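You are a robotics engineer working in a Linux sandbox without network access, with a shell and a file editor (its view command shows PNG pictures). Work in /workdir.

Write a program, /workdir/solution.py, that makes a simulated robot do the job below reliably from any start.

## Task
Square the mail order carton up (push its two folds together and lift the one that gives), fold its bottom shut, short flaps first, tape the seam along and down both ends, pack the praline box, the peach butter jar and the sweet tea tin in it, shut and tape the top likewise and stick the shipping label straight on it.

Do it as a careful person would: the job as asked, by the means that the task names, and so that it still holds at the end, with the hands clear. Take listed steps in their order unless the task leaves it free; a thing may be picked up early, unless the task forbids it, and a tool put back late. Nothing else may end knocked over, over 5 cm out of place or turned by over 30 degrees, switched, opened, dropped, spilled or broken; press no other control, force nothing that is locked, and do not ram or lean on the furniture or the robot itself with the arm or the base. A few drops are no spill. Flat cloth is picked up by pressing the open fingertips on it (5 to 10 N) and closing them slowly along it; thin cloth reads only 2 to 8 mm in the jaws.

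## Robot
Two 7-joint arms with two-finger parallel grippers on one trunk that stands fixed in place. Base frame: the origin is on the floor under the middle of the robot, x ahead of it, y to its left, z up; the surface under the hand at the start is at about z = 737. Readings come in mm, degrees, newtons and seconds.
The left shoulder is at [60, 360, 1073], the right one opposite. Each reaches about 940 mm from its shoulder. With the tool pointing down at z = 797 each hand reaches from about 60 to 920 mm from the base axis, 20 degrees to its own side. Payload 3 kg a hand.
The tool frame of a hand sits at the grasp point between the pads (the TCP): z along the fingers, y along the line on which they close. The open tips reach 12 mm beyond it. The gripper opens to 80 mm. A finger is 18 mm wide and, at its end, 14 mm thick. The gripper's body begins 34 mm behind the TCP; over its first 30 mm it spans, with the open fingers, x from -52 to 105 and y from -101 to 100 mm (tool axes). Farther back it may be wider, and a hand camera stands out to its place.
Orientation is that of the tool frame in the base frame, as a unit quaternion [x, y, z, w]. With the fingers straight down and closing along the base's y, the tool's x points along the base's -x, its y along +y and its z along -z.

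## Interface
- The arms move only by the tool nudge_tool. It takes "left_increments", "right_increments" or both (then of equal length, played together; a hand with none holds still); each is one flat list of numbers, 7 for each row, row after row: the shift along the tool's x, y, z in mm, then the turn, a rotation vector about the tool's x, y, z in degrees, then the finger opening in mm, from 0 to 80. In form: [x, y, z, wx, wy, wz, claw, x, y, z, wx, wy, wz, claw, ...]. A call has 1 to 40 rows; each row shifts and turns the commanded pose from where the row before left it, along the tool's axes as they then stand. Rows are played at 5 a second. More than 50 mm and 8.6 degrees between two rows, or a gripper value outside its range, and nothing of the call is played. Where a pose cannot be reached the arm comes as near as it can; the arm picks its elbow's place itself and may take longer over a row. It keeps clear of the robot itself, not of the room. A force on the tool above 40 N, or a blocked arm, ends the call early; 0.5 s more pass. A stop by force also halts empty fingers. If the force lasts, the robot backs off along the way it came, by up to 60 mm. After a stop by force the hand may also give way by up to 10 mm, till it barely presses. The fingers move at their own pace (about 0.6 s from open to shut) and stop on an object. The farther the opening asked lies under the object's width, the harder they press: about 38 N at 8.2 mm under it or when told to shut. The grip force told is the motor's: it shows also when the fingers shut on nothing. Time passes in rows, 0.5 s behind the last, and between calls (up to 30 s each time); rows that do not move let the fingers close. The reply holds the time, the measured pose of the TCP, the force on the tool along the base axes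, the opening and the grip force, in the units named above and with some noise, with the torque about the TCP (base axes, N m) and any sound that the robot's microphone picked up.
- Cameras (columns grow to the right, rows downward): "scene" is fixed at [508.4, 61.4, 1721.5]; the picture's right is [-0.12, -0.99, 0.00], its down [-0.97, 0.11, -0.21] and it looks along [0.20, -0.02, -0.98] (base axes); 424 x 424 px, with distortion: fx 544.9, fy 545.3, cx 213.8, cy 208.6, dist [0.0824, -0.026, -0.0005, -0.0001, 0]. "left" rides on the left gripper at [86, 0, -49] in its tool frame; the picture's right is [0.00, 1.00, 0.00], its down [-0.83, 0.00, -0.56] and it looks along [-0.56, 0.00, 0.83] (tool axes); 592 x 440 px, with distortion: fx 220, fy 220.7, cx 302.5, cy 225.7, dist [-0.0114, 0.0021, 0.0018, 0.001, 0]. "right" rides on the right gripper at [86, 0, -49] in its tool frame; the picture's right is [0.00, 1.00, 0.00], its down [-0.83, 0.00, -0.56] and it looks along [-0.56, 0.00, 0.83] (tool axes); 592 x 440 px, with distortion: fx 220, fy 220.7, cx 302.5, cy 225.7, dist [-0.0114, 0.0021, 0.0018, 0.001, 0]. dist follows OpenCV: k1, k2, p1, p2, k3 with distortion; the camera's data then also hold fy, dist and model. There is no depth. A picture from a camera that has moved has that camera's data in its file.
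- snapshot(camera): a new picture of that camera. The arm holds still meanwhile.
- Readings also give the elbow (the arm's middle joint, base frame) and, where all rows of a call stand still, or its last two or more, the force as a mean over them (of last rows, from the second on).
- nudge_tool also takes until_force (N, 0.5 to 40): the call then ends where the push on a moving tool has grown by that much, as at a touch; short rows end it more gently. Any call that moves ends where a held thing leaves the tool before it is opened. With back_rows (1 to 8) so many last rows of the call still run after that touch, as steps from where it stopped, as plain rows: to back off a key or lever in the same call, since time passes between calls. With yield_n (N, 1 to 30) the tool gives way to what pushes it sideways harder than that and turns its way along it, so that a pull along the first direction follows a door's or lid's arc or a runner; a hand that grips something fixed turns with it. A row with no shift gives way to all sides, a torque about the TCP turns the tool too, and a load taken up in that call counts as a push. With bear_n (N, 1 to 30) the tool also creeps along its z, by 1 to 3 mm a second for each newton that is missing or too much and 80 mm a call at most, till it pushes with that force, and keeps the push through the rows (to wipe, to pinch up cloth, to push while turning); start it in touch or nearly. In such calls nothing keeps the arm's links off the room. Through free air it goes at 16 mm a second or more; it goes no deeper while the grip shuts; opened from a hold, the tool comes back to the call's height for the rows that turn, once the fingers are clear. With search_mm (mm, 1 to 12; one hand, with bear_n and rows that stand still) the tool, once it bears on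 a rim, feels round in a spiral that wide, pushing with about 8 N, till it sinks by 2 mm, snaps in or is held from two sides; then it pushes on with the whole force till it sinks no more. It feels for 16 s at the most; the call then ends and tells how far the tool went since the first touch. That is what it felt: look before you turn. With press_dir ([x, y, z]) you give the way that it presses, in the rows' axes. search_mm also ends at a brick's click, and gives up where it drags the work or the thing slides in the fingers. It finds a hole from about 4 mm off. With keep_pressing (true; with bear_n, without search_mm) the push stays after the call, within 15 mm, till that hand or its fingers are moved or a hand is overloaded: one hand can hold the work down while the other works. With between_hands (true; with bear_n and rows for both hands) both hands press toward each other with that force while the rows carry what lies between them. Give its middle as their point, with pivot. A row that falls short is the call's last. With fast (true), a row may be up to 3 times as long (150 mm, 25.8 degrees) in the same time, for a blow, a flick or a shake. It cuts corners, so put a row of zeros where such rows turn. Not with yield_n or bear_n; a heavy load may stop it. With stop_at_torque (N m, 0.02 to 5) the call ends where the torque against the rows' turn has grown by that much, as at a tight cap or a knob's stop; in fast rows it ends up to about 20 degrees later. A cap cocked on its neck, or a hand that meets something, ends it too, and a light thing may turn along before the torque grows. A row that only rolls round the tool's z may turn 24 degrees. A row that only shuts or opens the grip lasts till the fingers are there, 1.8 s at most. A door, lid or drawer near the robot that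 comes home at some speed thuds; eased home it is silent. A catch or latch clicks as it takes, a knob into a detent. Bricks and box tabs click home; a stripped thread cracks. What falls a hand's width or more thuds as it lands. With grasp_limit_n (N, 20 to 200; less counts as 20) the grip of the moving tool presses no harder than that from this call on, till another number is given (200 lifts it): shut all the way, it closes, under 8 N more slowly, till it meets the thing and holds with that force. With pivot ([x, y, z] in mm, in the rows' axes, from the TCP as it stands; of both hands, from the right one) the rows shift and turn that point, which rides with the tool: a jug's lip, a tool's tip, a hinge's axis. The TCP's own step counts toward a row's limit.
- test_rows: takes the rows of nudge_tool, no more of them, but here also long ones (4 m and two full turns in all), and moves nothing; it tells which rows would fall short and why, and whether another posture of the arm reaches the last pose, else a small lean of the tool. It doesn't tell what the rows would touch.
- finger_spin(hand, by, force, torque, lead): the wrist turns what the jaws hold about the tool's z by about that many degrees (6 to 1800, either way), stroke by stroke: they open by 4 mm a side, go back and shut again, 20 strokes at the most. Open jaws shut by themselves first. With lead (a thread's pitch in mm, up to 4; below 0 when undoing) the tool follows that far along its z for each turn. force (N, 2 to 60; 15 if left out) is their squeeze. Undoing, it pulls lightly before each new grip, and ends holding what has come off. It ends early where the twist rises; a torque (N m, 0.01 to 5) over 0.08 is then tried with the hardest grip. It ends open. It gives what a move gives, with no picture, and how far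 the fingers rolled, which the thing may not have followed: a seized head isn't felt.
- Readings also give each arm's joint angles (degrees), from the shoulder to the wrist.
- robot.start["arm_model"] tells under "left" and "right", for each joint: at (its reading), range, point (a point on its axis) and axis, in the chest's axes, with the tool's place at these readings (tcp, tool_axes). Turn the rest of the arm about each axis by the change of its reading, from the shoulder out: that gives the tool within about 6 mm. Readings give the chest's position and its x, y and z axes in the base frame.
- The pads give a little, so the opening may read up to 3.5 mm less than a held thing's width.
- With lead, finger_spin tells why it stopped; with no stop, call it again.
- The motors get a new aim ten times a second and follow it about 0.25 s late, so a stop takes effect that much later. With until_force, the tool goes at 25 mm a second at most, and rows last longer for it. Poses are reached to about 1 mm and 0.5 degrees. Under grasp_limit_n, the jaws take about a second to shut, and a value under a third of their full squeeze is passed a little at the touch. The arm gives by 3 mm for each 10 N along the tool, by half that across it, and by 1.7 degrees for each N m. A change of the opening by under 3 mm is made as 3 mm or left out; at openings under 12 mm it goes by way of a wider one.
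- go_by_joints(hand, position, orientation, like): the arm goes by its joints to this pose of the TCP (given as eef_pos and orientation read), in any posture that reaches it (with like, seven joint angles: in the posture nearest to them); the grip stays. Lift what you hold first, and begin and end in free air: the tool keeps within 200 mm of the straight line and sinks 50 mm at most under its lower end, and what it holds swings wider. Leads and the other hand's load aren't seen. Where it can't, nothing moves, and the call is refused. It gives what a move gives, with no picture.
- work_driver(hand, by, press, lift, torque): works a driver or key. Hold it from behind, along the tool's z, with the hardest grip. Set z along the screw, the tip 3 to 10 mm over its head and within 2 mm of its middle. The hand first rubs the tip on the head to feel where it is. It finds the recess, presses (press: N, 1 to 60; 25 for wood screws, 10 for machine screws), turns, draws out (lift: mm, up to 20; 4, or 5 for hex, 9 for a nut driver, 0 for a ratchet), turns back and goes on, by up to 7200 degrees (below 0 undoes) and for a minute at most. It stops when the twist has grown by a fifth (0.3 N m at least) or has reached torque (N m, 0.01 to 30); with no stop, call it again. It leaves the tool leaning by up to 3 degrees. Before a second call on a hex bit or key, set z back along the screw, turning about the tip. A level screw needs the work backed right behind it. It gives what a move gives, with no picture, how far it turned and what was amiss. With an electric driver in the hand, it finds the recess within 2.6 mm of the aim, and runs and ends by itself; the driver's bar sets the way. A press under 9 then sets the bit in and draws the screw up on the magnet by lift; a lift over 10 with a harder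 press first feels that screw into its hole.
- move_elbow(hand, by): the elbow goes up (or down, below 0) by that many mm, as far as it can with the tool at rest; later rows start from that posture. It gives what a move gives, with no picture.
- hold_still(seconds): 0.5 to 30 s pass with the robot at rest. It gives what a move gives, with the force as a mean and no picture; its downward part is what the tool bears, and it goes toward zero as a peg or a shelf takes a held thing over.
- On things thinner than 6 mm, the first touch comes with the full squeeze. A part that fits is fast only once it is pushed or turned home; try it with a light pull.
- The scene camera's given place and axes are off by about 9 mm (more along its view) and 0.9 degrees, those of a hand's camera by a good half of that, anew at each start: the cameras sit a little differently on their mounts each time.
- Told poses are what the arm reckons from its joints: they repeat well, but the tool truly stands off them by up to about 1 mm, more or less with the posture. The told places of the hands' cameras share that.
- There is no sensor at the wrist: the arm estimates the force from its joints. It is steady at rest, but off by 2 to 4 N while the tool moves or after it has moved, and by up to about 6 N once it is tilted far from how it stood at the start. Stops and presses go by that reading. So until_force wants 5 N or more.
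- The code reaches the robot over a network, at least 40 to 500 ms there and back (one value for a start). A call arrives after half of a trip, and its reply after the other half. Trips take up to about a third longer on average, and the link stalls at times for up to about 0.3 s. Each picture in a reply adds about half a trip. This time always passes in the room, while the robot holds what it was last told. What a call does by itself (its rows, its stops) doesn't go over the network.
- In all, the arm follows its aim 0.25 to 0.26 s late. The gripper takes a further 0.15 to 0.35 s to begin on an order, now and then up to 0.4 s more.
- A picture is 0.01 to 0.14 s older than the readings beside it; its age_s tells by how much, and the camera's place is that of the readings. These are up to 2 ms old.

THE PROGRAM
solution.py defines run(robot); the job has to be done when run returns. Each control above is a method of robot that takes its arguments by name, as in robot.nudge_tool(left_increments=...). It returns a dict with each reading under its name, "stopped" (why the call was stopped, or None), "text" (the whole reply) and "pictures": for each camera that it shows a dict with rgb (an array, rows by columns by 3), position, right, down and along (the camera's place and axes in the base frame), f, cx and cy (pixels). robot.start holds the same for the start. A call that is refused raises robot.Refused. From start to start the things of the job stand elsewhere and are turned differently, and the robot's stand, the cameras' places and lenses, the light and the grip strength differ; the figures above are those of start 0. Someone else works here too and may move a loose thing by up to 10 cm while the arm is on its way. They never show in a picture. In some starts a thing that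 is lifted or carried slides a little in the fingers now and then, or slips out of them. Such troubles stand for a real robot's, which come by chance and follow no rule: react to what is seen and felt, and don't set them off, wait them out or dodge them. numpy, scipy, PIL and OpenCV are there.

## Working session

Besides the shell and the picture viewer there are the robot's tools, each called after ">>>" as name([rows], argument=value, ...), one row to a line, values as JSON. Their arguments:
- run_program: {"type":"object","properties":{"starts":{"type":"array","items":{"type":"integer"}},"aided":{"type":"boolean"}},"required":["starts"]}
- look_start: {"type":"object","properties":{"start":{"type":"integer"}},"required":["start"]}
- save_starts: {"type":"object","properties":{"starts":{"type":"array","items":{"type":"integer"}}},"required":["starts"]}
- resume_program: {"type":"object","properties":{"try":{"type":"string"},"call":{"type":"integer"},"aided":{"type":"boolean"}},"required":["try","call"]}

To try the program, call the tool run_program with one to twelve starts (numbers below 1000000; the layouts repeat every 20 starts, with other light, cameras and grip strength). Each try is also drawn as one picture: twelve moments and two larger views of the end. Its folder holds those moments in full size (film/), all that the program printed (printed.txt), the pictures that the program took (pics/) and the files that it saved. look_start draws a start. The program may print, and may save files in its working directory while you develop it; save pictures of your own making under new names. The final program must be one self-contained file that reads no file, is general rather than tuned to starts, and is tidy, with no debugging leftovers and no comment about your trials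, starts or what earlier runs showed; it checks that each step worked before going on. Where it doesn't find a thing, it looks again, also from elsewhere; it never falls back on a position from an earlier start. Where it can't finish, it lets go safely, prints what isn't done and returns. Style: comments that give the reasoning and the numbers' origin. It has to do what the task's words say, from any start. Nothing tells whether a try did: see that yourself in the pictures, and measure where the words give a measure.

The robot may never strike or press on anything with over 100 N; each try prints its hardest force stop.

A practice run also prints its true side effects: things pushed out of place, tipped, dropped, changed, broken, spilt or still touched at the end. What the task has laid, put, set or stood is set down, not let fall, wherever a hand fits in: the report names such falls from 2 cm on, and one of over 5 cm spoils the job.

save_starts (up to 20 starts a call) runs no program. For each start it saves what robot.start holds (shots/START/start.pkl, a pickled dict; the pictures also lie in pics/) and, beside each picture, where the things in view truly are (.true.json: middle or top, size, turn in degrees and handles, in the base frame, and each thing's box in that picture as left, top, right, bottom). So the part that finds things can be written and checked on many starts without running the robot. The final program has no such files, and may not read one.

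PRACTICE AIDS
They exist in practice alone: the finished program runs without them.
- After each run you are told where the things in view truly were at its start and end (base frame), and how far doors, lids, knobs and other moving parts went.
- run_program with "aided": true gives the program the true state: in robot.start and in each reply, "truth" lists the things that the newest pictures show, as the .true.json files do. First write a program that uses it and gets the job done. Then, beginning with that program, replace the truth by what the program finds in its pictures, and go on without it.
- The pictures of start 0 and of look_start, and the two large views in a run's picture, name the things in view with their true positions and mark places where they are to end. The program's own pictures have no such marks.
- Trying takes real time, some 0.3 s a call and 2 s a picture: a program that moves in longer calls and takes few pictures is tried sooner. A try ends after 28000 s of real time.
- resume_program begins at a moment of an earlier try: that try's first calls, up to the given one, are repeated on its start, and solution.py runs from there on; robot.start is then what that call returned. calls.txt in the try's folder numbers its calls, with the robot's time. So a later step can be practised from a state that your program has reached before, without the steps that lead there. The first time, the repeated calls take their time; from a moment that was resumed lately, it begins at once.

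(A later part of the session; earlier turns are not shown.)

```bash
cd /workdir && sed -n 1,440p prog/40_job.py
```

```text
# ======================================================================================
# The job
# ======================================================================================

TABLE_HEIGHT = 737                      # as told; the survey measures it
TABLE_CELLS = np.arange(0, 1500, 4.0), np.arange(-1500, 1500, 4.0)      # x and y of the table's map
GENTLE, FIRM, HARDEST = 20, 30, 200     # grip limits: the least there is, enough for a flap, and none

# The gun is held at the front end of its handle, near its centre of mass, or it would droop.
# Pitched by 15 degrees, the palm clears the roll.
GUN_GRIP = Pose(np.array([-33.0, -17.0, 23.0]), axes(slanting(heading(0), 15), heading(180)), 44)


def gun_at(place, x, z, dip):
    """The right hand's pose with the roller's axle at (x, z) over the place's x axis. The gun
    stands upright; its nose points away from the robot, dipped by that angle."""
    nose = place.ex * cos(dip) - UP * sin(dip)
    R = np.column_stack([nose, np.cross(-place.ey, nose), -place.ey])
    return Pose(place(x, 0, z) - R @ (ROLLER - GUN_GRIP.p), R @ GUN_GRIP.R)


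class Job:
    """What is known of the table, and the steps. A step that cannot confirm its result raises Trouble."""

    def __init__(self, robot):
        self.arms = Arms(robot)
        self.move = self.arms.move
        self.praline, self.jar, self.tin = self.goods = praline_box(), butter_jar(), tea_tin()
        self.gun, self.label = tape_gun(), label_on_feeder()
        self.on_table = [self.label, self.gun, *self.goods]
        self.table_z = TABLE_HEIGHT
        self.bare = None                # over TABLE_CELLS: where the survey saw bare table
        self.edge = None                # the table's front edge
        self.spot = None                # where the carton is worked on
        self.flat = self.tube = self.box = None     # the carton: flat, opened, standing
        self.gun_home = None            # where the gun belongs
        self.taken_from = {}            # for each hand, the pose at which it took what it carries

    # ---------------------------------------------------------------------------------
    # Looking
    # ---------------------------------------------------------------------------------

    def survey(self):
        """Look at each half of the table from five sides, calibrate the cameras and find
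        everything. If something does not show, look again from further left, then further right."""
        sides = (180, 25, 430), (205, 52, 340), (140, 35, 300), (45, 38, 290), (90, 15, 320)
        for shift in (0, 100, -100):
            halves = {LEFT: [665, shift + 180, TABLE_HEIGHT + 20], RIGHT: [665, shift - 300, TABLE_HEIGHT + 20]}
            views = []
            for side in sides:
                views += self.arms.look({hand: viewpoint(hand, halves[hand], *side) for hand in BOTH})
            mounts = calibrate(views, TABLE_HEIGHT)
            if mounts is None:
                continue
            self.arms.mounts = mounts
            # The feeder and the gun have the longest sharp outlines, so they tell the table's height.
            self.table_z = np.mean([thing.shape.find(views, TABLE_HEIGHT + 3, free_height=True)[0].origin[2]
                                    for thing in (self.label, self.gun)])
            self.flat, flat_support = FLAT_CARTON.find(views, self.table_z)
            self.edge, edge_support = TABLE_EDGE.find(views, self.table_z)
            found = [self.locate(thing, views) for thing in self.on_table]
            if all(found) and flat_support > 0.25 and edge_support > 0.4:
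                self.map_table(views)
                return
        raise Trouble("not everything could be found on the table")

    def map_table(self, views):
        """Goods may be set where two views show wood, and in the gaps (up to 23 cells, a good's
        length) that the goods themselves leave in it."""
        cells = table_grid(*TABLE_CELLS, self.table_z)
        bare = np.uint8(sum(view.sample(view.tint(wood), cells) for view in views) > 1.5)
        by_goods = np.any([np.linalg.norm(cells - good.place.origin, axis=2) < 100 for good in self.goods], axis=0)
        self.bare = bare | (cv2.morphologyEx(bare, cv2.MORPH_CLOSE, np.ones((23, 23))) & by_goods)

    def locate(self, thing, views, near=None):
        """Update a thing's place from these views; tells whether they show it."""
        place, support = thing.shape.find(views, self.table_z, near)
        if support <= thing.least_support:
            return False
        if thing.place and thing in self.goods:
            # Of its like sides the same one stays ahead, so that a planned grasp holds good.
            period = {self.praline: 180, self.tin: 90, self.jar: 1e-3}[thing]
            place = Place(place.origin, thing.place.yaw + wrap(place.yaw - thing.place.yaw, period))
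        thing.place = place
        return True

    def hand_beside(self, thing):
        return LEFT if thing.place.origin[1] > self.spot.origin[1] else RIGHT

    def see_again(self, thing, hand):
        """Look for a thing from where the hand is, and failing that from elsewhere."""
        if not self.locate(thing, self.arms.look({hand: []}), thing.place):
            self.seek(thing)

    def seek(self, thing):
        """Find a thing that is no longer where it was, from three sides and from further and further away."""
        hand = self.hand_beside(thing)
        target = np.minimum(thing.place.origin, [700, np.inf, np.inf])      # keeps the viewpoints within reach
        for distance in (400, 500):
            views = []
            for azimuth in (170, 130, 90):
                views += self.arms.look({hand: viewpoint(hand, target, azimuth, 30, distance)})
            if self.locate(thing, views):
                return
        raise Trouble(f"the {thing.name} cannot be found")

    def watching(self, hand, azimuth=105):
        """The pose from which a hand sees the whole carton; it is clear of every flap."""
        place, height = (self.box, self.box.hinge - 30) if self.box else (self.spot, 100)
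        return viewpoint(hand, place(0, 0, height), azimuth, 42, 360)

    def parked(self, hand):
        """Where a hand leaves the room over the carton to the other one."""
        return self.watching(hand).moved(hand * 90 * self.spot.ey - 50 * self.spot.ex)

    def see_box(self, expected=None, holder=None, leeway=28):
        """Measure the carton's place and its flaps' angles, which should lie within the leeway
        of those expected. A hand that holds the carton looks from where it is. If the fit is
        poor, more views are added and the search widens: first in angle, then in place."""
        guess = self.box if expected is None else Carton(self.box, self.box.hinge, expected, self.box.corner)
        views = [self.arms.picture(holder)] if holder else []
        for azimuth, reach, swing, enough in ((105, 20, leeway, 0.28), (130, 48, 90, 0.28), (80, 120, leeway, 0.23)):
            views += self.arms.look({hand: self.watching(hand, azimuth) for hand in BOTH if hand != holder})
            box, support = guess.fitted(views, reach, swing)
            if support > enough:
                self.box = box
                return box
        raise Trouble("the carton cannot be made out")

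    def see_tube(self, hands=BOTH):
        """Measure the lying carton's place and how far it is open, which shows at its near end."""
        views = []
        for azimuth in (135, 100):
            end = self.tube(-40, -20, 50)
            views += self.arms.look({hand: viewpoint(hand, end, azimuth, 48, 380) for hand in hands})
            tube, support = self.tube.fitted(views)
            if support > 0.2:
                self.tube = tube
                return tube
        raise Trouble("the carton cannot be made out")

    # ---------------------------------------------------------------------------------
    # After a mishap
    # ---------------------------------------------------------------------------------

    def back_off(self):
        """Put back what is carried, let go of the rest and draw both hands out of the way."""
        for hand in (RIGHT, LEFT):      # the gun leaves while the left hand still pins the carton
            self.arms.resync()
            if hand in self.arms.held and hand in self.taken_from:
                origin = self.taken_from[hand]
                self.travel(hand, origin, 16)
                self.put_down(hand, origin)
            self.taken_from.pop(hand, None)
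            self.arms.release(hand, min(80, self.arms.pose(hand).opening + 14))
            if self.arms.aim[hand].p[2] < self.table_z + 280:
                with contextlib.suppress(Unreachable):
                    self.move({hand: self.arms.aim[hand].backed(38)}, 10)       # out from between the flaps
                self.move({hand: self.over(self.arms.aim[hand])}, 16)
        if self.spot:
            for hand in BOTH:
                self.travel(hand, self.parked(hand), 25)

    def recover(self):
        """Free the hands and see anew where the things are."""
        self.back_off()
        if self.box:
            self.see_box(leeway=90)
        elif self.tube:
            self.see_tube()
        elif self.spot:
            self.survey()
        if self.gun_home:
            self.seek(self.gun)
        if self.spot:
            self.check_room()

    # ---------------------------------------------------------------------------------
    # Picking things up
    # ---------------------------------------------------------------------------------

    def obstacles(self, but, for_packing=False):
        """The blocks that the hands must miss: now, or once the carton stands ready for packing."""
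        solids = [solid for thing in self.on_table if thing is not but for solid in thing.solids()]
        carton = Carton(self.box or self.spot, UPRIGHT, SPREAD) if for_packing else self.box or self.tube
        if carton:
            points = carton.local(carton.figure().points)
            solids.append(block(*zip(points.min(0), points.max(0))).posed(carton.origin, carton.R))
        return solids

    def grasps(self, good, for_packing):
        """Grasps in a good's own frame, by (offset from its middle, depth under its top, pitch).

        For packing it is held by its very top, since the palm is wider than the carton and
        stays above the rim. The low praline box only gets down to the floor when it is held
        off-centre and hangs at a slant. For setting aside, any grasp that finds room will do."""
        if good is self.praline:
            styles = [(-29, -1, 23)]
            if not for_packing:
                styles += itertools.product((0, -20, 20, -35, 35), (8, -5), (0, 20, -20))
        else:
            styles = [(0, 4, 0)] if for_packing else list(itertools.product([0], (8, 0), range(-42, 43, 14)))
        for yaw in range(0, 360, {self.praline: 180, self.tin: 90, self.jar: 30}[good]):
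            x = heading(yaw)
            for offset, depth, pitch in styles:
                yield Pose(offset * x + (good.size[2] - depth) * UP, axes(slanting(x, pitch), x), good.width + 15)

    def good_grasps(self, good, place, for_packing, margin=1.5):
        """The feasible (hand, grasp) pairs for a good at this place; the margin covers the error
        of that place. Roomy (up to 12 mm), upright, deep and central grasps come first."""
        solids, rated = self.obstacles(good, for_packing), []
        for hand, grasp in itertools.product(BOTH, self.grasps(good, for_packing)):
            across_carton = hand * self.spot.local(place.origin)[1] < -160
            if not across_carton and (room := ease(hand, place.pose(grasp), solids)) > margin:
                merit = min(room, 12) - 4 * grasp.R[2, 2] - 0.3 * grasp.p[2] - 0.05 * np.linalg.norm(grasp.p[:2])
                rated.append((merit, hand, grasp))
        return [(hand, grasp) for _, hand, grasp in sorted(rated, key=lambda r: -r[0])]

    def over(self, pose):
        """The pose at travelling height, at least 60 mm above the carton as it now lies or stands."""
        return pose.raised(max(0, self.table_z + (300 if self.box else 220) - pose.p[2]))

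    def travel(self, hand, pose, step=36):
        """Bring a hand over a pose. If its wrist would lock on the way, it goes by the joints,
        and 100 mm higher, because such a move may sink by 50 mm and swings the load."""
        way = rolling_over(hand, self.over(self.arms.aim[hand]), self.over(pose))
        if not self.arms.reaches(hand, way):
            with contextlib.suppress(Unreachable):
                self.move({hand: way[0].raised(100)}, step)
            self.arms.go_by_joints(hand, way[-1].raised(100), ELBOW_UP)
            way = way[-1]
        self.move({hand: way}, step, 6 if hand in self.arms.held else 8)

    def can_fetch(self, hand, pose, onward):
        way = rolling_over(hand, self.over(self.arms.aim[hand]), self.over(pose))
        return self.arms.reaches(hand, [*way, pose, *onward])

    def take(self, thing, choose, force):
        """Grip a thing; choose() gives the hand and the grasp for it where it now is. Someone may
        move it while the hand is on its way, so it is looked at twice on the way down. A shift
        of over 8 mm, the open fingers' play, calls for a new choice."""
        for _ in range(6):
            hand, grasp = choose()
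            pose = thing.place.pose(grasp)
            self.travel(hand, pose)
            for height in (120, 35):
                self.move({hand: pose.raised(height)}, 20)
                found = self.locate(thing, self.arms.look({hand: []}), thing.place)
                planned, pose = pose, thing.place.pose(grasp)
                if not found or np.linalg.norm(pose.p - planned.p) > 8:
                    break
            else:
                blocked = self.move({hand: [pose.raised(30), pose]}, 5, until_force=TOUCH)
                if not blocked and self.arms.grip(hand, force, thing.width - 6, thing.width + 6):
                    self.taken_from[hand] = pose.opened(0)
                    return hand, grasp
                self.arms.release(hand, grasp.opening)
            self.move({hand: self.over(planned)}, 25)
            self.see_again(thing, hand)
        raise Trouble(f"the {thing.name} cannot be gripped")

    def put_down(self, hand, pose, leeway=np.inf):
        """Lower what the hand holds until it stands, and let go. That should be at this pose,
        but it may have slid down in the fingers, so the last 30 mm go by feel."""
        if self.arms.aim[hand].p[2] > pose.p[2] + 30:
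            self.move({hand: pose.raised(30).opened(0)}, 15)
        self.move({hand: pose.raised(-1).opened(0)}, 4, until_force=TOUCH)
        if self.arms.pose(hand).p[2] > pose.p[2] + leeway:
            raise Trouble("something is in the way")
        self.arms.release(hand, self.arms.held[hand] + 14)      # as wide as there is room in the carton
        del self.taken_from[hand]
        self.move({hand: self.arms.aim[hand].raised(40)}, 10)

    def pinch_flap(self, hand):
        if not self.arms.grip(hand, FIRM, 1.5, 6):              # one layer of the 3.5 mm board
            raise Trouble(f"the flap is not in the {NAME[hand]} hand's fingers")

    # ---------------------------------------------------------------------------------
    # Making room
    # ---------------------------------------------------------------------------------

    def make_room(self):
        """Choose where the carton is worked on, and set aside the goods that are in the way.

        The carton stands flush with the table's edge, where the arms best reach its far end,
        and between the robot's middle and its own first place. The feeder and the gun have to
        stay where they are, so the spot gives way to them."""
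        fixed = np.vstack([solid.skin() for thing in (self.label, self.gun) for solid in thing.solids()])
        # What the turning carton, the palms beside it and their cameras sweep through.
        room = [block((-200, far), ys, (-500, 500))
                for far, ys in ((200, (-110, 110)), (115, (-290, 208)), (-10, (-370, 232)))]

        def drawback(spot):
            y = spot.origin[1]
            margins = (clearance(spot.local(fixed), room),
                       # The gun reaches the far wall even if the carton creeps by 22 mm.
                       reach_left(RIGHT, gun_at(spot, 130, 200, 86)) - 22,
                       # A seam over 6 degrees to the right of the line from the robot locks the left wrist.
                       2 * (spot.yaw + 6 - 0.07 * y))
            detour = abs(y - 0.4 * self.flat.origin[1]) + 3 * abs(spot.yaw - self.edge.yaw)
            return detour - 5 * np.minimum(margins, 0).sum()

        spots = (self.edge.shifted(HALF_LENGTH + 3, y, yaw) for y in steps(-600, 600, 5) for yaw in range(0, -15, -2))
        self.spot = min(spots, key=drawback)
        self.clear_spot()

    def check_room(self):
        """See whether any goods have been moved, and if so into the hands' way."""
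        goods = [good for good in self.goods if good in self.on_table]
        if not goods:
            return
        views = self.arms.look({hand: viewpoint(hand, self.spot(0, hand * 290, 30), 150, 22, 380) for hand in BOTH})
        for good in goods:
            if not self.locate(good, views, good.place):
                self.seek(good)
            if self.box and self.box.hinge == UPRIGHT and self.box.contains(good.place):
                self.on_table.remove(good)
        self.clear_spot(margin=-4)      # so that mere scatter of the measurement moves nothing

    def clear_spot(self, margin=0):
        """Set aside each good that the coming steps would hit, or that could not be packed from
        where it is. What is swept: (frame, x range, y range, least height above the table)."""
        swept = [(self.spot, (-140, 200), (-130, 135), 0),      # the carton while it is turned
                 (self.spot, (-145, 100), (-292, 212), 48),     # the palms beside it
                 (self.spot, (-66, -18), (-372, 234), 48),      # the cameras
                 (self.gun.place, (-85, 10), (-128, 94), 0)]    # the palm over the gun
        if not self.box:
            swept.append((self.spot, (-140, 115), (-280, 135), 0))      # the carton while it is squared
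        if not self.tube:
            for fraction in np.linspace(0, 1, 4):
                place = self.flat.toward(self.spot.shifted(-17, -70), fraction)
                swept += [(place, (-122, 122), (-172, 172), 0),         # the flat carton on its way to the spot
                          (place, (-55, 5), (-200, 200), 0),            # the fingers at its folds
                          (place, (-130, 80), (-200, 200), 48)]         # and the palms over them
        zones = [block(xs, ys, (lowest or -100, 500)).posed(place.origin, place.R) for place, xs, ys, lowest in swept]
        for good in (self.tin, self.jar, self.praline):         # tall ones first: they keep the palm off low ones
            if good in self.on_table and not (good.gap(zones) > margin
                                              and self.good_grasps(good, good.place, True, 5 + margin / 2)):
                self.set_aside(good, zones)

    def on_bare_table(self, good, place):
        """Whether a good would stand on bare table there, with 12 mm to spare all round."""
        length, width, _ = good.size / 2 + 12
        foot = place.origin + patch(-length, length, -width, width, 0) @ place.R.T
        bare = self.bare[TABLE_CELLS[1].searchsorted(foot[:, 1]), TABLE_CELLS[0].searchsorted(foot[:, 0])]
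        return bare.mean() > 0.97 and self.edge.local(foot)[:, 0].min() > 0

    def free_places(self, good, zones):
        """Places on bare table from which a good can be packed later, the nearest first. An open
        finger needs 22 mm beside it, and the carton may end up 12 mm off the spot."""
        others = self.obstacles(good)
        places = [Place(self.spot(x, y, 0), good.place.yaw + spun)
                  for x in steps(-65, 160, 15) for y in steps(-600, 600, 15) for spun in (0, 30, -30, 60, -60)]
        for place in sorted(places, key=lambda p: p.distance(good.place) + abs(p.yaw - good.place.yaw)):
            if (clearance(place.origin[None], zones + others) > 25 and self.on_bare_table(good, place)
                    and good.gap(zones, place) > 5 and good.gap(others, place) > 22
                    and self.good_grasps(good, place, True, 12)):
                yield place

    def pushes(self, good):
        """Ways (first pose, shift) to push a good square on one of its sides to where it can be
        gripped, the shortest first. With the fingertips 26 mm above the table the goods slide
        rather than tip. The fingers come down 6 mm from it, and may lean to miss its neighbours."""
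        hand, solids, place = self.hand_beside(good), self.obstacles(good), good.place
        for distance, side in itertools.product(range(30, 160, 20), range(4)):
            way = heading(place.yaw + 90 * side)
            goal = Place(place.origin + distance * way, place.yaw)
            if not (self.on_bare_table(good, goal) and self.good_grasps(good, goal, False, 5)
                    and all(good.gap(solids, place.toward(goal, f)) > 0 for f in (0.5, 1))):
                continue
            for spun, lean, tilt in itertools.product((0, 180, 90, 270), (0, 15, 30), (0, 15, -15)):
                R = turn(way, tilt) @ turn(np.cross(UP, way), lean) @ axes(-UP, turn(UP, spun) @ way)
                inside = tip_at(place(0, 0, 26), R, 0 if spun % 180 else 20)
                fingers = hand_points(inside)[len(HAND_BODY):] - place.origin
                front = (fingers[fingers[:, 2] < good.size[2]] @ way).max()
                start = inside.moved(-(good.size[side % 2] / 2 + front + 6) * way)
                body = start.p + HAND_BODY @ R.T
                if (clearance(body, good.solids()) > 3 and body[:, 2].min() > self.table_z + 10
                        and all(ease(hand, start.moved(f * distance * way), solids) > 2 for f in (0, 0.5, 1))):
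                    yield start, (distance + 6) * way

    def push_free(self, good):
        """Push a good that is hemmed in out from between its neighbours, if that can be done."""
        hand = self.hand_beside(good)
        for start, shift in self.pushes(good):
            if self.can_fetch(hand, start, [start.moved(shift)]):
                self.travel(hand, start)
                self.move({hand: start.raised(50)}, 20)
                self.move({hand: [start, start.moved(shift)]}, 5, until_force=TOUCH + 2)    # 2 N slide it
                self.move({hand: self.over(self.arms.aim[hand])}, 15)
                self.arms.release(hand, 80)
                good.place = Place(good.place.origin + shift, good.place.yaw)
                self.see_again(good, hand)
                return

    def set_aside(self, good, zones):
        """Carry a good to the nearest place outside the zones, and see that it stands there."""
        goal, solids = None, self.obstacles(good)
        if not self.good_grasps(good, good.place, False):
            self.push_free(good)

        def choose():
            nonlocal goal
            # The blocks are about 2 mm larger than the hand and the things; at a pinch that is used up.
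            grasps = self.good_grasps(good, good.place, False) or self.good_grasps(good, good.place, False, -2)
            for goal in self.free_places(good, zones) if grasps else ():
                for hand, grasp in grasps:
                    start, end = good.place.pose(grasp), goal.pose(grasp)
                    if ease(hand, end, solids) > 2 and self.can_fetch(hand, start, [end]):
                        return hand, grasp
            raise Trouble(f"the {good.name} cannot be got out of the way")

        hand, grasp = self.take(good, choose, GENTLE)
        start, end = good.place.pose(grasp).opened(0), goal.pose(grasp).opened(0)
        # It is carried just above the table, unless it has to pass over things (75 mm tall at most).
        way = [good.place.toward(goal, f) for f in steps(0.1, 1, 0.1)]
        swept = np.vstack([np.vstack([good.solids(at)[0].skin(), hand_points(at.pose(grasp))]) for at in way])
        lift = 20 if clearance(swept + 15 * UP, solids) > 4 else 95
        self.move({hand: [start.raised(lift), end.raised(lift), end.raised(12)]}, 20, 5)
        self.put_down(hand, end)
        good.place = goal
        self.move({hand: end.raised(120).opened(grasp.opening)})
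        self.see_again(good, hand)
        self.travel(hand, self.parked(hand))

    # ---------------------------------------------------------------------------------
    # Squaring the carton up
    # ---------------------------------------------------------------------------------

    @staticmethod
    def at_folds(poses, lean=5):
        """Paths for both hands that hold the tube by its folds, from (place, angle, squeeze).

        The left fold is at the end of the 200 mm wall that lies on the table; the right one
        swings on the 140 mm wall about its other end. The fingers are 24 mm apart, which keeps
        the carton from turning, and the right ones turn with the rising wall."""
        left, right = [], []
        for place, angle, squeeze in poses:
```

```bash
cd /workdir && sed -n 735,985p prog/40_job.py; cat prog/90_run.py
```

```text
            return box.flap(hand, -hand * 55).from_outside(angle, leaning(box, hand, 35))

        on_short_flaps = tip_at(box(-5, -25, box.hinge), leaning(box, RIGHT, 25), 80, 1)
        self.move({RIGHT: [on_short_flaps.raised(130), on_short_flaps.raised(75)], LEFT: self.parked(LEFT)})
        if box.angles[RIGHT] < 0:
            self.move({RIGHT: on_short_flaps.raised(-6)}, 8)
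        for hand in BOTH:
            if hand == RIGHT:
                self.move({RIGHT: on_short_flaps.raised(70)}, 20)
            start = box.angles[hand] - 20       # the fingers come in under the spread flap
            outside = long_flap(hand, start).moved(hand * 35 * box.ey)
            self.move({hand: [outside.raised(80), outside, long_flap(hand, start)]})
            self.move({hand: [long_flap(hand, a) for a in steps(start, 92, 6)] + [long_flap(hand, 90).raised(-6)]})
        self.arms.wait(6)
        self.move({hand: [long_flap(hand, a) for a in (75, 60, 45, 30)] + [long_flap(hand, 30).raised(80)]
                   for hand in BOTH})
        self.check_folded()

    # ---------------------------------------------------------------------------------
    # Taping
    # ---------------------------------------------------------------------------------

    def tape(self):
        self.hold_shut()
        self.take_gun()
        self.lay_tape()
        self.put_gun_back()
        self.check_tape()

    def hold_shut(self):
        """Press both long flaps down with the left hand, a finger on each, pitched back to leave
        room for the gun. It presses (18 N) near the middle, or the tape's pull would tip the carton.

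        The fingers come down 10 mm outside the flaps' edges, for an edge sticks to a pad and
        then drags the carton aside."""
        box = self.box
        holding = tip_at(box(-17, 0, box.top), axes(slanting(box.ex, 38), UP), None, -1)
        wide = np.clip(2 * (HALF_WIDTH + 10 - FLAP * sin(min(box.angles[LEFT], box.angles[RIGHT]))), 64, 80)
        halfway = Pose(box(-30, 30, box.top + 140), axes(box.R @ [0.4, -0.2, -1], box.ey), wide)
        self.move({LEFT: [halfway, holding.raised(75)]})
        self.move({LEFT: holding.raised(12)}, 6)
        holding = holding.moved(5 * box.ey)     # the right palm will pass close by the left camera
        self.move({LEFT: holding.raised(5).opened(52)}, 2)
        self.arms.press(LEFT, holding, 10)
        box = self.see_box(SHUT, holder=LEFT)
        if not -3 < box.local(holding.p)[1] < 15:
            raise Trouble("the fingers are not astride the seam")

    def take_gun(self):
        """Bring the gun over the carton, nose down. There the left camera shows whether its roller
        is where the grip puts it. A gun that has slid down in the fingers is put back and taken
        anew; up to 11 mm off, the 48 mm tape still has a good hold on both flaps."""
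        box, holding = self.box, self.arms.aim[LEFT]
        way_in = [gun_at(box, 134, box.top + 60, 60).moved(-150 * box.ey), gun_at(box, 120, box.top + 50, 86)]
        for leeway in range(7, 12):
            self.take(self.gun, lambda: (RIGHT, GUN_GRIP), HARDEST)
            self.gun_home = self.gun_home or self.gun.place
            self.move({RIGHT: self.arms.aim[RIGHT].raised(30), LEFT: holding}, 5)
            lifted = self.arms.aim[RIGHT].raised(60)
            self.move({RIGHT: [lifted, lifted._replace(p=box(20, -290, box.top + 110)), *way_in]}, 20, 6)
            self.move({RIGHT: gun_at(box, 84, box.top + 36, 92)}, 10)
            self.arms.wait(0.5)
            roller = box(84, 0, box.top + 36) + self.arms.lag(RIGHT)
            (aside, above), support = roller_offset(self.arms.picture(LEFT), roller, box.ey)
            if support > 0.35 and max(aside, -above) < leeway:
                return
            self.move({RIGHT: way_in[::-1]}, 20, 6)
            self.put_gun_back()
        raise Trouble("the tape gun does not sit right in the fingers")

    def put_gun_back(self):
        home = self.gun_home.pose(GUN_GRIP).opened(0)
        self.travel(RIGHT, home, 25)
        self.put_down(RIGHT, home)
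        self.gun.place = self.gun_home
        self.move({RIGHT: self.over(home).opened(80)})

    def roller_at(self, x, z, dip):
        """The right hand's pose with the roller's axle at x along the seam and z above the carton's top."""
        return gun_at(self.box, x, self.box.top + z, dip)

    def touch_wall(self, side, z, dip):
        """Bring the roller (12 mm in radius) up to the far (1) or the near wall (-1) until the
        tape is heard to rip off the roll, as it does where it takes hold. Gives the axle's x."""
        for gap in range(18, -4, -2):
            self.move({RIGHT: self.roller_at(side * (END + gap), z, dip)}, 3)
            if "rip" in self.arms.heard:
                break
        return side * (END + gap)

    def lay_tape(self):
        """Roll the tape up the far wall, along the seam and down the near wall, and cut it. Its
        ends come out about 60 mm long. The roller keeps 4 mm off the carton's corners, where it
        would catch on the flaps' edges; the taut tape wraps them by itself."""
        box, gun = self.box, self.roller_at
        self.move({RIGHT: [gun(END + 25, 30, 86), gun(END + 24, -52, 86)]}, 10)
        unloaded = max(0, self.arms.lag(RIGHT)[2])      # a long carry may end some mm off its aim
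        far = self.touch_wall(1, -52, 86)
        # Sideways the gun gives about 1.4 mm a newton, so it is led well into the wall.
        self.move({RIGHT: [gun(far - 3, -50, 86), gun(far - 5, -42, 85), gun(far - 6, -5, 81)]}, 3)
        self.move({RIGHT: [gun(far + 6, -2, 86), gun(far + 8, 8, 88), gun(END + 8, 16, 90), gun(END - 8, 16, 94)]}, 3)
        self.arms.press(RIGHT, gun(END - 8, 11, 94), unloaded + 3)
        self.move({RIGHT: self.arms.aim[RIGHT].moved(-18 * box.ex)}, 5)
        if self.arms.pose(RIGHT).opening > self.arms.held[RIGHT] + 5:       # the handle levers the fingers open
            raise Trouble("the tape gun has caught on the carton")
        rolling = self.arms.aim[RIGHT].raised(self.arms.lag(RIGHT)[2] - unloaded - 4)       # 7 N
        self.pin_beside_seam()
        self.move({RIGHT: [rolling, rolling.moved(-176 * box.ex)]}, 5)
        round_corner = [gun(-END - 16 * sin(a), 16 * cos(a), 94 - 0.95 * a) for a in steps(0, 90, 15)]
        self.move({RIGHT: [*round_corner, gun(-END - 20, -15, 6)]}, 10, 4)
        near = self.touch_wall(-1, -15, 6)
        self.move({RIGHT: [gun(near + 2, -25, 6), gun(near + 2, -54, 6)]}, 4)
        self.move({RIGHT: gun(near - 5, -54, 6)}, 3)
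        # Raising the handle swings the blade, 26 mm from the roller's axle, against the tape until
        # that snaps. The axle backs away meanwhile, so that the blade stays off the board.
        for dip, gap in ((40, 3), (50, 3), (55, 3), (60, 2), (64, 1), (68, -1), (70, -3)):
            self.move({RIGHT: gun(near - gap - max(0, 26 * cos(116 - dip) - 12), -54, dip)}, 40, 2)
            if "snap" in self.arms.heard:
                break
        self.move({RIGHT: gun(-END - 50, -58, dip)}, 4)
        self.move({RIGHT: gun(-END - 50, 60, dip)}, 20)
        self.move({RIGHT: gun(-END, 80, dip).moved(-250 * box.ey), LEFT: self.beside_seam().raised(120)})

    def beside_seam(self):
        """The left hand on the left long flap, leaning out of the gun's way."""
        return tip_at(self.box(-20, 58, self.box.top), leaning(self.box, LEFT, 35), 80, 1)

    def pin_beside_seam(self):
        """Once the roller keeps the flaps down, the left hand leaves the seam and pins the carton
        at its side (16 N) against the tape's pull."""
        box, astride, beside = self.box, self.arms.aim[LEFT], self.beside_seam()
        halfway = Pose(box(-70, 130, box.top + 70), axes(box.R @ [0.4, -0.5, -1], box.ey), 80)
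        away = [astride.moved(box.R @ shift) for shift in ([0, 0, 12], [-30, 0, 45], [-60, 120, 70])]
        self.move({LEFT: [*away, halfway, beside.raised(40), beside.raised(8)]})
        self.arms.press(LEFT, beside, 9)

    def check_tape(self):
        """One camera looks back at the far wall, the other at the near one; both see the seam."""
        box, hand = self.box, self.nearer_hand()
        beyond = Pose(box(160, hand * 15, box.top + 50), axes(slanting(box.ex, 25), heading(box.yaw + hand * 25)), 80)
        views = self.arms.look({hand: [self.watching(hand), beyond.raised(60), beyond], -hand: self.parked(-hand)})
        self.move({hand: [beyond.raised(60), self.parked(hand)]})
        views += self.arms.look({-hand: viewpoint(-hand, box(-60, 0, box.top), 150, 45, 260)})
        self.move({-hand: self.watching(-hand)})
        bare = [part for part, support in box.tape_support(views).items() if support < 0.45]
        if bare:
            raise Trouble(f"no tape shows on the {' and the '.join(bare)}")

    # ---------------------------------------------------------------------------------
    # Turning the carton over and packing it
    # ---------------------------------------------------------------------------------

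    def turn_over(self):
        """Turn the carton over between the fingertips of both hands, pressed on its long walls.

        The wrists have to stay above the table, so it goes in two quarter turns, with a new hold
        while it rests on its end wall. The heights along the way keep its lowest corner off the
        table, and the hands travel along x so that it ends up where it stood."""
        self.check_room()
        box = self.see_box(SHUT)

        def hold(way, gap, step):
            """way: (x, z, angle) of the point between the hands; gap: from the tips to the walls."""
            paths = {hand: [] for hand in BOTH}
            for (x, z, angle), hand in itertools.product(way, BOTH):
                tilt = 13 * cos(angle)      # lifts the wrists; from 17 degrees on the pads lose their hold
                R = turn(box.ey, angle) @ turn(box.ex, hand * tilt) @ axes(-hand * box.ey, -UP)
                y = hand * (HALF_WIDTH + SKIN + gap + FINGER_HALF * abs(sin(tilt)))
                paths[hand].append(tip_at(box(x, y, z), R, 40))
            self.move(paths, step)

        def carry(way, step):
            hold(way, -7, step)             # a squeeze of 13 N
            if (self.arms.lag(LEFT) - self.arms.lag(RIGHT)) @ box.ey < 6:
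                raise Trouble("the carton is not between the hands")

        self.move({hand: Pose(box(-60, hand * 130, 240), leaning(box, hand, 45), 40) for hand in BOTH})
        hold([(-60, 190, 0)], 25, 40)
        hold([(-60, 152, 0)], 12, 40)       # 20 mm from the taped bottom, which stiffens the walls
        carry([(-60, 152, 0)], 3)
        carry([(-60, 190, 0)], 12)
        carry([(a - 60, 190 + min(1.1 * a, 47), a) for a in steps(0, 75, 15)], 20)
        carry([(32, 220, 90), (32, 175, 90)], 15)
        carry([(32, 164, 90)], 3)           # the hold is END + 60 from the wall it now rests on
        hold([(32, 164, 90), (-35, 146, 90)], 6, 10)
        carry([(-35, 146, 90)], 3)
        carry([(-35, 178, 90)] + [(0.8 * a - 107, 190, a) for a in steps(105, 180, 15)] + [(37, 103, 180)], 20)
        carry([(37, 91, 180)], 3)           # the second hold is 91 mm from the bottom
        hold([(37, 91, 180)], 10, 5)
        self.move({hand: [Pose(box(0, hand * 130, 150), axes(-UP - 3 * hand * box.ey, UP), 30),
                          Pose(box(0, hand * 150, 260), axes(-UP - 0.7 * hand * box.ey, -box.ex))] for hand in BOTH})
        self.box = Carton(box, UPRIGHT)

    def packing_pose(self, good, hand):
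        """The praline box goes lengthwise into the far half: with the palm at the rim it stands
        on its lower edge, and settles as it is let go. The jar and the tin go side by side into
        the near half, also set down on an edge, tilted by 13 degrees to lift the palm over the
        near flap."""
        box = self.box
        if good is self.praline:
            # Near the end of the arm's reach the wrist leans back, which gains 4 mm a degree.
            lean = np.clip((20 - reach_left(hand, Pose(box(36, 0, 68), axes(-UP, -box.ex)))) / 4, 0, 8)
            return Pose(box(36 - lean, 0, 68 + lean), axes(slanting(box.ex, lean), -box.ex))
        side = LEFT if good is self.tin else RIGHT
        height = FLOOR + (good.size[2] - 4) * cos(13) + 26 * sin(13)
        return Pose(box(-43, side * 33, height), axes(slanting(-box.ex, 13), hand * box.ey))

    def pack_good(self, good):
        def carrying(hand, grasp):
            """The way comes in from the side, above the spread flaps: that is within reach, and
            off the upright far flap."""
            start, middle, end = rolling_over(hand, good.place.pose(grasp).opened(0).raised(160),
                                              self.packing_pose(good, hand).raised(155))
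            return [start, middle.moved(-max(0, self.box.local(middle.p)[0]) * self.box.ex), end]

        def choose():
            for hand, grasp in self.good_grasps(good, good.place, True):
                if self.can_fetch(hand, good.place.pose(grasp), carrying(hand, grasp)):
                    return hand, grasp
            raise Trouble(f"the {good.name} cannot be packed from where it is")

        hand, grasp = self.take(good, choose, GENTLE)
        end = self.packing_pose(good, hand)
        self.move({hand: [self.arms.aim[hand].raised(40), *carrying(hand, grasp)], -hand: self.parked(-hand)})
        self.put_down(hand, end.raised(1), leeway=18)       # slid further than that, it would have fallen
        for pose in (end.raised(170).opened(80), viewpoint(hand, end.p, 130, 5, 280)):
            views = self.arms.look({hand: pose})
            place, support = good.shape.find(views, self.table_z + FLOOR, Place(end.p, self.box.yaw))
            # The walls hide a part of its outline, so less support will do than on the table.
            if support > 0.6 * good.least_support and self.box.contains(place):
                self.on_table.remove(good)
                self.see_box()
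                return
        raise Trouble(f"the {good.name} does not show in the carton")

    def pack(self):
        for good in self.goods:
            if good in self.on_table:
                self.pack_good(good)

    # ---------------------------------------------------------------------------------
    # The label
    # ---------------------------------------------------------------------------------

    def see_label(self):
        """Look at the label from close by, until it shows where it was expected."""
        for _ in range(4):
            before = self.label.place
            views = self.arms.look({LEFT: [self.parked(LEFT), viewpoint(LEFT, before(-20, 0, 75), 150, 50, 230)]})
            if not self.locate(self.label, views, before):
                self.seek(self.label)


# ======================================================================================
# The run
# ======================================================================================

STEPS = (("find the things", Job.survey),
         ("make room for the carton", Job.make_room),
         ("open the carton", Job.open_carton),
         ("square it up", Job.square_carton),
         ("stand it up", Job.stand_carton_up),
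         ("see it stand bottom up", Job.see_box),
         ("fold the short bottom flaps", Job.fold_short_bottom_flaps),
         ("fold the long bottom flaps", Job.fold_long_bottom_flaps),
         ("tape the bottom", Job.tape),
         ("turn the carton over", Job.turn_over),
         ("see it stand upright", Job.see_box),
         ("spread the top flaps", Job.spread_top),
         ("pack the goods", Job.pack),
         ("fold the short top flaps", Job.fold_short_top_flaps),
         ("fold the long top flaps", Job.fold_long_top_flaps),
         ("tape the top", Job.tape),
         ("stick the label on", Job.stick_label),
         ("see the label sit straight", Job.check_label))
ATTEMPTS = 4                            # for each step: chance mishaps hardly come four times in a row


def attempt(job, task, step):
    """Do a step; after a mishap, take stock and do it again. Tells whether it got done."""
    for count in range(ATTEMPTS):
        try:
            if count:
                job.recover()
            step(job)
            return True
        except Exception as mishap:     # a refused call or a useless picture counts like any Trouble
            print(f"Trying to {task}: {mishap}.")
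    return False


def run(robot):
    job = Job(robot)
    for index, (task, step) in enumerate(STEPS):
        if not attempt(job, task, step):
            print("Not done:", "; ".join(task for task, _ in STEPS[index:]))
            try:
                job.back_off()
            except (Trouble, robot.Refused) as mishap:
                print(f"The hands could not be drawn clear: {mishap}.")
            return
    print("The parcel is packed, taped and labelled.")
```

```bash
cd /workdir && cat tools/dv.py && cat prog/dev.py | sed -n 1,133p && cat tools/drops.py && cat tools/build.py && ls runs/071_start211/pics | tail -30 | tr '\n' ' ' && ls runs/071_start212/pics | tail -8 | tr '\n' ' '
```

```text
"""offline access to the program's vision"""
import glob,pickle,time,sys,os,json
from PIL import Image
for f in ('10_geometry','20_arms','30_vision','35_things','40_job'):
    exec(compile(open(f'/workdir/prog/{f}.py').read(),f'/workdir/prog/{f}.py','exec'))
np.set_printoptions(precision=1,suppress=True,linewidth=200); cv2.setNumThreads(1)
def load49(run):
    S=pickle.load(open(run+'/shots.pkl','rb')); V=[]; T={}
    Ct=np.array([[0,1,0],[-.8267,0,-.5627],[-.5627,0,.8267]]).T
    for (h,n,r,p),f in zip(S,sorted(glob.glob(run+'/pics/*.png'))[3:]):
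        p=dict(p,rgb=np.array(Image.open(f).convert('RGB'))); R=np.column_stack([p[k] for k in('right','down','along')])@Ct.T
        V.append(View(p,1 if h=='left' else -1,Pose(p['position']-R@[86,0,-49],R,80),np.zeros(6))); T.update({t['name']:t for t in r['truth']})
    calibrate(V,738)
    return V,T
def draw(view,*models,s=2):
    im=cv2.resize(view.rgb,None,fx=s,fy=s,interpolation=cv2.INTER_CUBIC)
    for m in models:
        seen=view.sees(m[0],m[2])
        for uv,q in zip(view.pixels(m[0])[seen],view.support(m[0],m[1],True)[seen]): cv2.circle(im,tuple(np.int32(np.round((uv+.5)*s-.5))),1,(0,255,0) if q>.3 else (255,0,255),-1)
    return im[::-1,::-1]
def save(ims,cols,f='/workdir/tmp/a.png'):
    h=max(i.shape[0] for i in ims); w=max(i.shape[1] for i in ims); W=np.zeros((h*((len(ims)+cols-1)//cols),w*cols,3),np.uint8)
    for k,i in enumerate(ims): W[h*(k//cols):h*(k//cols)+i.shape[0],w*(k%cols):w*(k%cols)+i.shape[1]]=i
    Image.fromarray(W).save(f)
class Run:
    def __init__(s,name):
        s.dir=f'/workdir/runs/{name}'; D=pickle.load(open(s.dir+'/dev.pkl','rb')); vars(s).update(D); s.files=sorted(glob.glob(s.dir+'/pics/*.png'))[-len(s.shots):]
    def view(s,i):
        d=s.shots[i]; return View(dict(d['pic'],rgb=np.array(Image.open(s.files[i]).convert('RGB'))),d['hand'],Pose(*d['tool']),s.mounts[d['hand']])
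def unpk(d):
    p=object.__new__(globals()[d[0]]); vars(p).update(d[1]); return p


# ---------------------------------------------------------------- development only
import pickle, traceback, base64, zlib, time
SGN=1; LOG=open('log.txt','w')
def log(*a):
    print(*[np.round(x,1).tolist() if isinstance(x,(np.ndarray,float)) else x for x in a],file=LOG,flush=True)
class Spy:
    def __init__(s,robot,n):
        s.r=robot; s.start=robot.start; s.Refused=robot.Refused; s.n=n; s.truth={}; s.hist=[]; s.job=None; s.last={}; s.npic=0; s.take(robot.start)
    def take(s,r):
        s.now={t['name'].replace('mail order carton ','').replace('mail order ',''):t for t in r.get('truth',[])}; s.truth.update(s.now)
    def state(s):
        T=s.now; g=lambda k:('%.0f'%T[k]['now'] if k in T else '?')
        if not T: return ''
        o='w%s'%g('left wall')
        for e in('bottom','top'): o+=' %s[%s]'%(e[0],' '.join(g(f'{w} {e} flap') for w in('left','right','front','back')))
        if 'inside' in T: o+=' in%s y%.0f'%(np.int_(T['inside']['top']).tolist(),T['inside']['yaw'])
        return o
    def events(s,r,where):
        # in-hand slides and things that move by themselves
        if 'left_eef_pos' not in r: return
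        for k,t in s.now.items():
            if not any(x in k for x in('praline','jar','tin','gun','feeder','shipping')): continue
            c=np.array(t['centre']); key=k,0
            for h in BOTH:
                n=NAME[h]; p=np.array(r[n+'_eef_pos'])
                if r[n+'_grip_force']>8 and np.linalg.norm(c-p)<70: c=(c-p)@Rotation.from_quat(r[n+'_orientation']).as_matrix(); key=k,h; break
            old=s.last.get(k)
            if old and old[0]==key:
                if np.linalg.norm(c-old[1])<(4 if 'ship' not in k else 30): continue
                log('!!',s.n,where,k,'in hand' if key[1] else 'moved',c-old[1],'tilt',t.get('tilt'))
            s.last[k]=key,c
    def __getattr__(s,name):
        def f(**k):
            r=getattr(s.r,name)(**k); s.n+=1; s.take(r)
            st=[x for x in traceback.extract_stack()[:-1] if hasattr(Job,x.name)]
            where=f'{st[-1].name}:{st[-1].lineno}' if st else ''
            if name=='snapshot': s.npic+=1
            elif name=='test_rows':
                if any('fall short' in x for x in r): log(f'#{s.n}',where,r['text'][:200])
            else:
                o=f"#{s.n} {where} {name[:2]} t{r['time_s']:.0f} "
                for h in BOTH:
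                    n=NAME[h]; o+=f"{n[0]}{np.int_(np.round(np.array(r[n+'_eef_pos'])-s.job.arms.aim[h].p)).tolist()}F{np.int_(np.round(r[n+'_contact_force'])).tolist()}w{r[n+'_grip_width']:.0f} "
                ex={k[:28]:str(v)[:110] for k,v in r.items() if not(k.startswith(('left_','right_','chest','stopped in')) or 'joints allow' in k or k in('stops so far','text','time_s','truth','pictures','arm_model')) and v}
                log((o+s.state()).replace(', ',','),ex or '')
            s.events(r,where)
            s.hist.append((s.n,where,name,{k:v for k,v in r.items() if k!='pictures'}))
            return r
        return f
def run(robot):
    first,n0,state=pickle.loads(zlib.decompress(base64.b64decode(RESUME))) if RESUME else (0,0,None)
    spy=Spy(robot,n0); job=spy.job=Job(spy); shots=[]; fits=[]; stages={}
    def pk(p): return None if p is None else (type(p).__name__,{k:v for k,v in vars(p).items()})
    def unpk(d):
        if d is None: return None
        p=object.__new__(globals()[d[0]]); vars(p).update(d[1]); return p
    things=('praline','jar','tin','gun','label'); places=('flat','edge','spot','tube','box','gun_home')
    if state:
        job.table_z=state['z']; job.arms.mounts=state['mounts']
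        job.bare=state.get('bare')
        for k in places: setattr(job,k,unpk(state.get(k)))
        for k in things: getattr(job,k).place=unpk(state[k])
        job.on_table=[getattr(job,k) for k in state['on']]
    pic=Arms.picture
    def picture(s,hand):
        v=pic(s,hand); v.index=len(shots)
        if not MOCK: shots.append(dict(hand=hand,tool=tuple(v.tool),mount=s.mounts[hand],call=spy.n,truth=spy.now,pic=dict(position=v.told_position,right=v.told_axes[:,0],down=v.told_axes[:,1],along=v.told_axes[:,2],f=v.focal[0],fy=v.focal[1],cx=v.middle[0],cy=v.middle[1],dist=v.dist)))
        return v
    Arms.picture=picture
    def truth_of(views):
        T={}
        for v in views: T.update(shots[v.index]['truth'])
        return T
    def wrapfit(cls,name):
        old=getattr(cls,name)
        def f(s,views,*a,**k):
            t=time.time(); p,sup=old(s,views,*a,**k); T=truth_of(views); o=''
            if cls is Carton:
                o=f"c{p.corner:.0f} {[round(x) for x in p.angles.values()]}"
                if 'inside' in T:
                    w=next((T[k]['now'] for k in('left wall','right wall') if k in T),90); mid=np.array(T['inside']['top'])+np.sign(cos(T['inside']['yaw']))*SGN*71.7*cos(w)*p.ex; e=p.local(mid)[:2]; o+=f" err{np.round(e,1).tolist()} {wrap(T['inside']['yaw']-p.yaw,180):.1f}"
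                    spy.now=T; o+=' '+spy.state()
                    if CHEAT and (np.linalg.norm(e)>4 or sup<.25):
                        p=Carton(Place([*mid[:2],p.origin[2]],wrap(T['inside']['yaw'],180)),s.hinge,s.angles.values()); o+=f' CHEAT s{sup:.2f}'; sup=1
            elif cls is Tube:
                o=f"a{p.angle:.1f}"
                if 'carton' in T: o+=f" err{np.round(p.local(np.array(T['carton']['centre']))[:2],1).tolist()} {wrap(T['carton']['yaw']+90-p.yaw):.1f} wall {T.get('left wall',T.get('right wall',{})).get('now')}"
            nm=cls.__name__ if cls is not Shape else next((k for k in things if getattr(job,k).shape is s),'shape')
            if nm in things:
                t_=next((v for k_,v in T.items() if getattr(job,nm).name in k_),None)
                if t_: o=f"err{np.round(p.local(np.array(t_['centre']))[:2],1).tolist()} {wrap(t_['yaw']-p.yaw,90):.1f} tilt{t_['tilt']}"
            log('  FIT',nm,[v.index for v in views],p.origin,float(p.yaw),f's{sup:.2f}',o,f'{time.time()-t:.1f}s')
            fits.append(dict(kind=nm,views=[v.index for v in views],guess=pk(s) if cls is not Shape else None,args=[pk(x) if isinstance(x,Place) else x for x in a],got=pk(p),sup=sup,stage=stage))
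            return p,sup
        setattr(cls,name,f)
    ts=Carton.tape_support
    def tape_support(s,views):
        r={'m':1} if MOCK else ts(s,views); log('  TAPE',[v.index for v in views],[round(float(x),2) for x in r.values()]); return r
    Carton.tape_support=tape_support
    ro=roller_offset
    def ro2(v,m,a):
        r=ro(v,m,a); log('  ROLLER',v.index,r[0],f's{r[1]:.2f}'); return r
    globals()['roller_offset']=ro2
    if MOCK: MOCK(globals(),job)
    else: wrapfit(Carton,'fitted'); wrapfit(Tube,'fitted'); wrapfit(Shape,'find')
    def save(key):
        stages[key]=(stage,spy.n,dict(z=job.table_z,bare=job.bare,mounts=job.arms.mounts,on=[k for k in things if getattr(job,k) in job.on_table],**{k:pk(getattr(job,k)) for k in places},**{k:pk(getattr(job,k).place) for k in things}))
        pickle.dump(dict(stages=stages),open('dev.pkl','wb'))
    def tb(e): return [f'{x.name}:{x.lineno}' for x in traceback.extract_tb(e.__traceback__)][1:]
    def spied(f):
        def g(job):
            try: f(job)
            except Exception as e:
                log('== TROUBLE',repr(e)[:120],tb(e))
                if 100+stage not in stages: save(100+stage)
                if MOCK: raise KeyboardInterrupt
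                raise
        return g
    Job.recover=spied(Job.recover); skew=Job.label_skew
    def label_skew(s):
        x=0 if MOCK else skew(s); log('  SKEW',float(x)); return x
    Job.label_skew=label_skew
    try:
        for stage in range(first,min(LAST+1,len(STEPS)-bool(MOCK))):
            save(stage); task,step=STEPS[stage]
            log('== STAGE',stage,step.__name__,'call',spy.n)
            if not attempt(job,task,spied(step)): log('== GAVE UP',task); job.back_off(); break
        else: log('== DONE')
    except BaseException as e:
        log('== FAILED',repr(e)[:200],tb(e))
    pickle.dump(dict(hist=spy.hist,shots=shots,fits=fits,stages=stages,mounts=job.arms.mounts),open('dev.pkl','wb'))
"""drops.py START:N,N ... [+file] -> tmp/x.py"""
import sys,glob,json
T=[]; more=''
for a in sys.argv[1:]:
    if a[0]=='+': more+=open(a[1:]).read(); continue
    s,n=a.split(':'); T.append((None if s=='any' else json.load(open(glob.glob(f'/workdir/runs/07[01]_start{s}/pics/000_left.json')[0]))['position'],eval(f'[{n}]')))
open('/workdir/tmp/x.py','w').write(open('/workdir/tools/drop_src.py').read()+f'DROPS={T}\n'+more)
"""build.py [final] [last=N] [cheat=1] [resume=RUN:STAGE]"""
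import sys,glob,pickle,zlib,base64
A=dict(a.split('=') if '=' in a else (a,1) for a in sys.argv[1:])
src=''.join(open(f).read() for f in sorted(glob.glob('/workdir/prog/[0-9]*.py')))
if 'final' not in A:
    R=None
    if 'resume' in A:
        run,st=A['resume'].split(':'); s=pickle.load(open(f'/workdir/runs/{run}/dev.pkl','rb'))['stages'][int(st)]; print('resume',run,'call',s[1]); R=base64.b64encode(zlib.compress(pickle.dumps(s))).decode()
    src+=open('/workdir/prog/dev.py').read()+f"MOCK=None; LAST={A.get('last',99)}; CHEAT={A.get('cheat',0)}; RESUME={R!r}\n"
    if 'extra' in A: src+=open(A['extra']).read()
open('/workdir/solution.py','w').write(src)
318_right.json 318_right.png 321_right.json 321_right.png 324_right.json 324_right.png 327_right.json 327_right.png 330_right.json 330_right.png 333_right.json 333_right.png 337_right.json 337_right.png 346_left.json 346_left.png 347_right.json 347_right.png 350_right.json 350_right.png 353_right.json 353_right.png 356_right.json 356_right.png 360_right.json 360_right.png 363_right.json 363_right.png 366_right.json 366_right.png 564_right.json 564_right.png 567_right.json 567_right.png 570_right.json 570_right.png 573_right.json 573_right.png 
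```

```bash
cd /workdir && export OMP_NUM_THREADS=1 && cat tools/drop_src.py && cat tmp/look.py && cat runs/071_start211/pics/318_right.json && ls runs/071_start211/pics/*.png | sed 's/.*\///' | awk -F_ '$1>230' | tr '\n' ' ' && echo && ls runs/071_start212/pics/*.png | sed 's/.*\///' | awk -F_ '$1>425' | tr '\n' ' '; cat runs/071_start211/printed.txt runs/071_start212/printed.txt; ls runs/071_start211
```

```text
# practice only: let the gun fall after so many rows of its carry
_ga=Spy.__getattr__
def _getattr(s,name):
    f=_ga(s,name)
    if name!='nudge_tool': return f
    def g(**k):
        D=vars(s)
        if 'drops' not in D:
            p=np.array(s.start['pictures']['left']['position']) if 'left' in s.start.get('pictures',{}) else np.zeros(3)
            D['drops']=list(next((n for q,n in DROPS if q is None or np.linalg.norm(p-q)<2),[])); D['rows']=0
        names=[x.name for x in traceback.extract_stack()]
        if RIGHT not in s.job.arms.held: D['rows']=0
        elif s.drops and ('take_gun' in names or 'lay_tape' in names) and 'right_increments' in k:
            rows=np.reshape(k['right_increments'],(-1,7)); n=s.drops[0]-s.rows; D['rows']+=len(rows)
            if n<len(rows):
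                log('== DROP',s.drops.pop(0)); rows=np.vstack([rows[:n+3],np.zeros((4,7))]); rows[n:,6]=27
                f(right_increments=rows.ravel().tolist()); r=f(right_increments=[0]*14)
                return dict(r,stopped='(right hand): the held thing left')
        return f(**k)
    return g
Spy.__getattr__=_getattr
_rec=Job.recover
def recover(self):
    if not self.gun_home or self.box.angles[LEFT]<80: return _rec(self)
    self.back_off(); self.see_box(leeway=90); spy=self.arms.robot; sp=self.spot
    for h,t,az,sl,d in ((RIGHT,(90,-330),170,25,430),(RIGHT,(110,-220),90,25,400),(RIGHT,(230,-60),150,38,420),(LEFT,(230,40),150,38,420)):
        try:
            v=self.arms.look({h:viewpoint(h,sp(*t,30),az,sl,d),-h:self.parked(-h)})[0]
            log('  VIEW',v.index,spy.now.get('red tape gun'))
        except Trouble as e: log('  VIEW',t,e)
    log('== GUN',{k:spy.truth['red tape gun'][k] for k in('centre','yaw','tilt')},'spot',sp.origin,'home',self.gun_home.origin)
    raise KeyboardInterrupt
Job.recover=recover
{"position": [594.0, -245.9, 1154.1], "right": [-0.9659, 0.259, -0.0044], "down": [0.1907, 0.7224, 0.6647], "along": [0.1752, 0.6413, -0.7471], "f": 220.0, "cx": 302.5, "cy": 225.7, "fy": 220.7, "dist": [-0.0114, 0.0021, 0.0018, 0.001, 0], "model": "radial", "age_s": 0.031}252_left.png 253_right.png 259_left.png 263_right.png 268_right.png 271_right.png 287_left.png 288_right.png 291_right.png 295_right.png 298_right.png 301_right.png 304_right.png 307_right.png 317_left.png 318_right.png 321_right.png 324_right.png 327_right.png 330_right.png 333_right.png 337_right.png 346_left.png 347_right.png 350_right.png 353_right.png 356_right.png 360_right.png 363_right.png 366_right.png 
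434_left.png 435_right.png 445_left.png 446_right.png 459_left.png 460_right.png 466_left.png 469_right.png 474_right.png 477_right.png 495_left.png 496_right.png 499_right.png 502_right.png 505_right.png 508_right.png 512_right.png 515_right.png 525_left.png 526_right.png 529_right.png 532_right.png 535_right.png 538_right.png 541_right.png 544_right.png 554_left.png 555_right.png 558_right.png 561_right.png 564_right.png 567_right.png 570_right.png 573_right.png Trying to make room for the carton: it has slipped out of the left hand.
Trying to tape the bottom: it has slipped out of the right hand.
Trying to tape the bottom: the tape gun cannot be found.
Trying to tape the bottom: the tape gun cannot be found.
Trying to tape the bottom: the tape gun cannot be found.
Not done: tape the bottom; turn the carton over; see it stand upright; spread the top flaps; pack the goods; fold the short top flaps; fold the long top flaps; tape the top; stick the label on; see the label sit straight
Trying to tape the top: it has slipped out of the right hand.
Trying to tape the top: the tape gun cannot be found.
Trying to tape the top: the tape gun cannot be found.
Trying to tape the top: the tape gun cannot be found.
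Not done: tape the top; stick the label on; see the label sit straight
calls.txt
film
film.png
pics
printed.txt
solution.py
```

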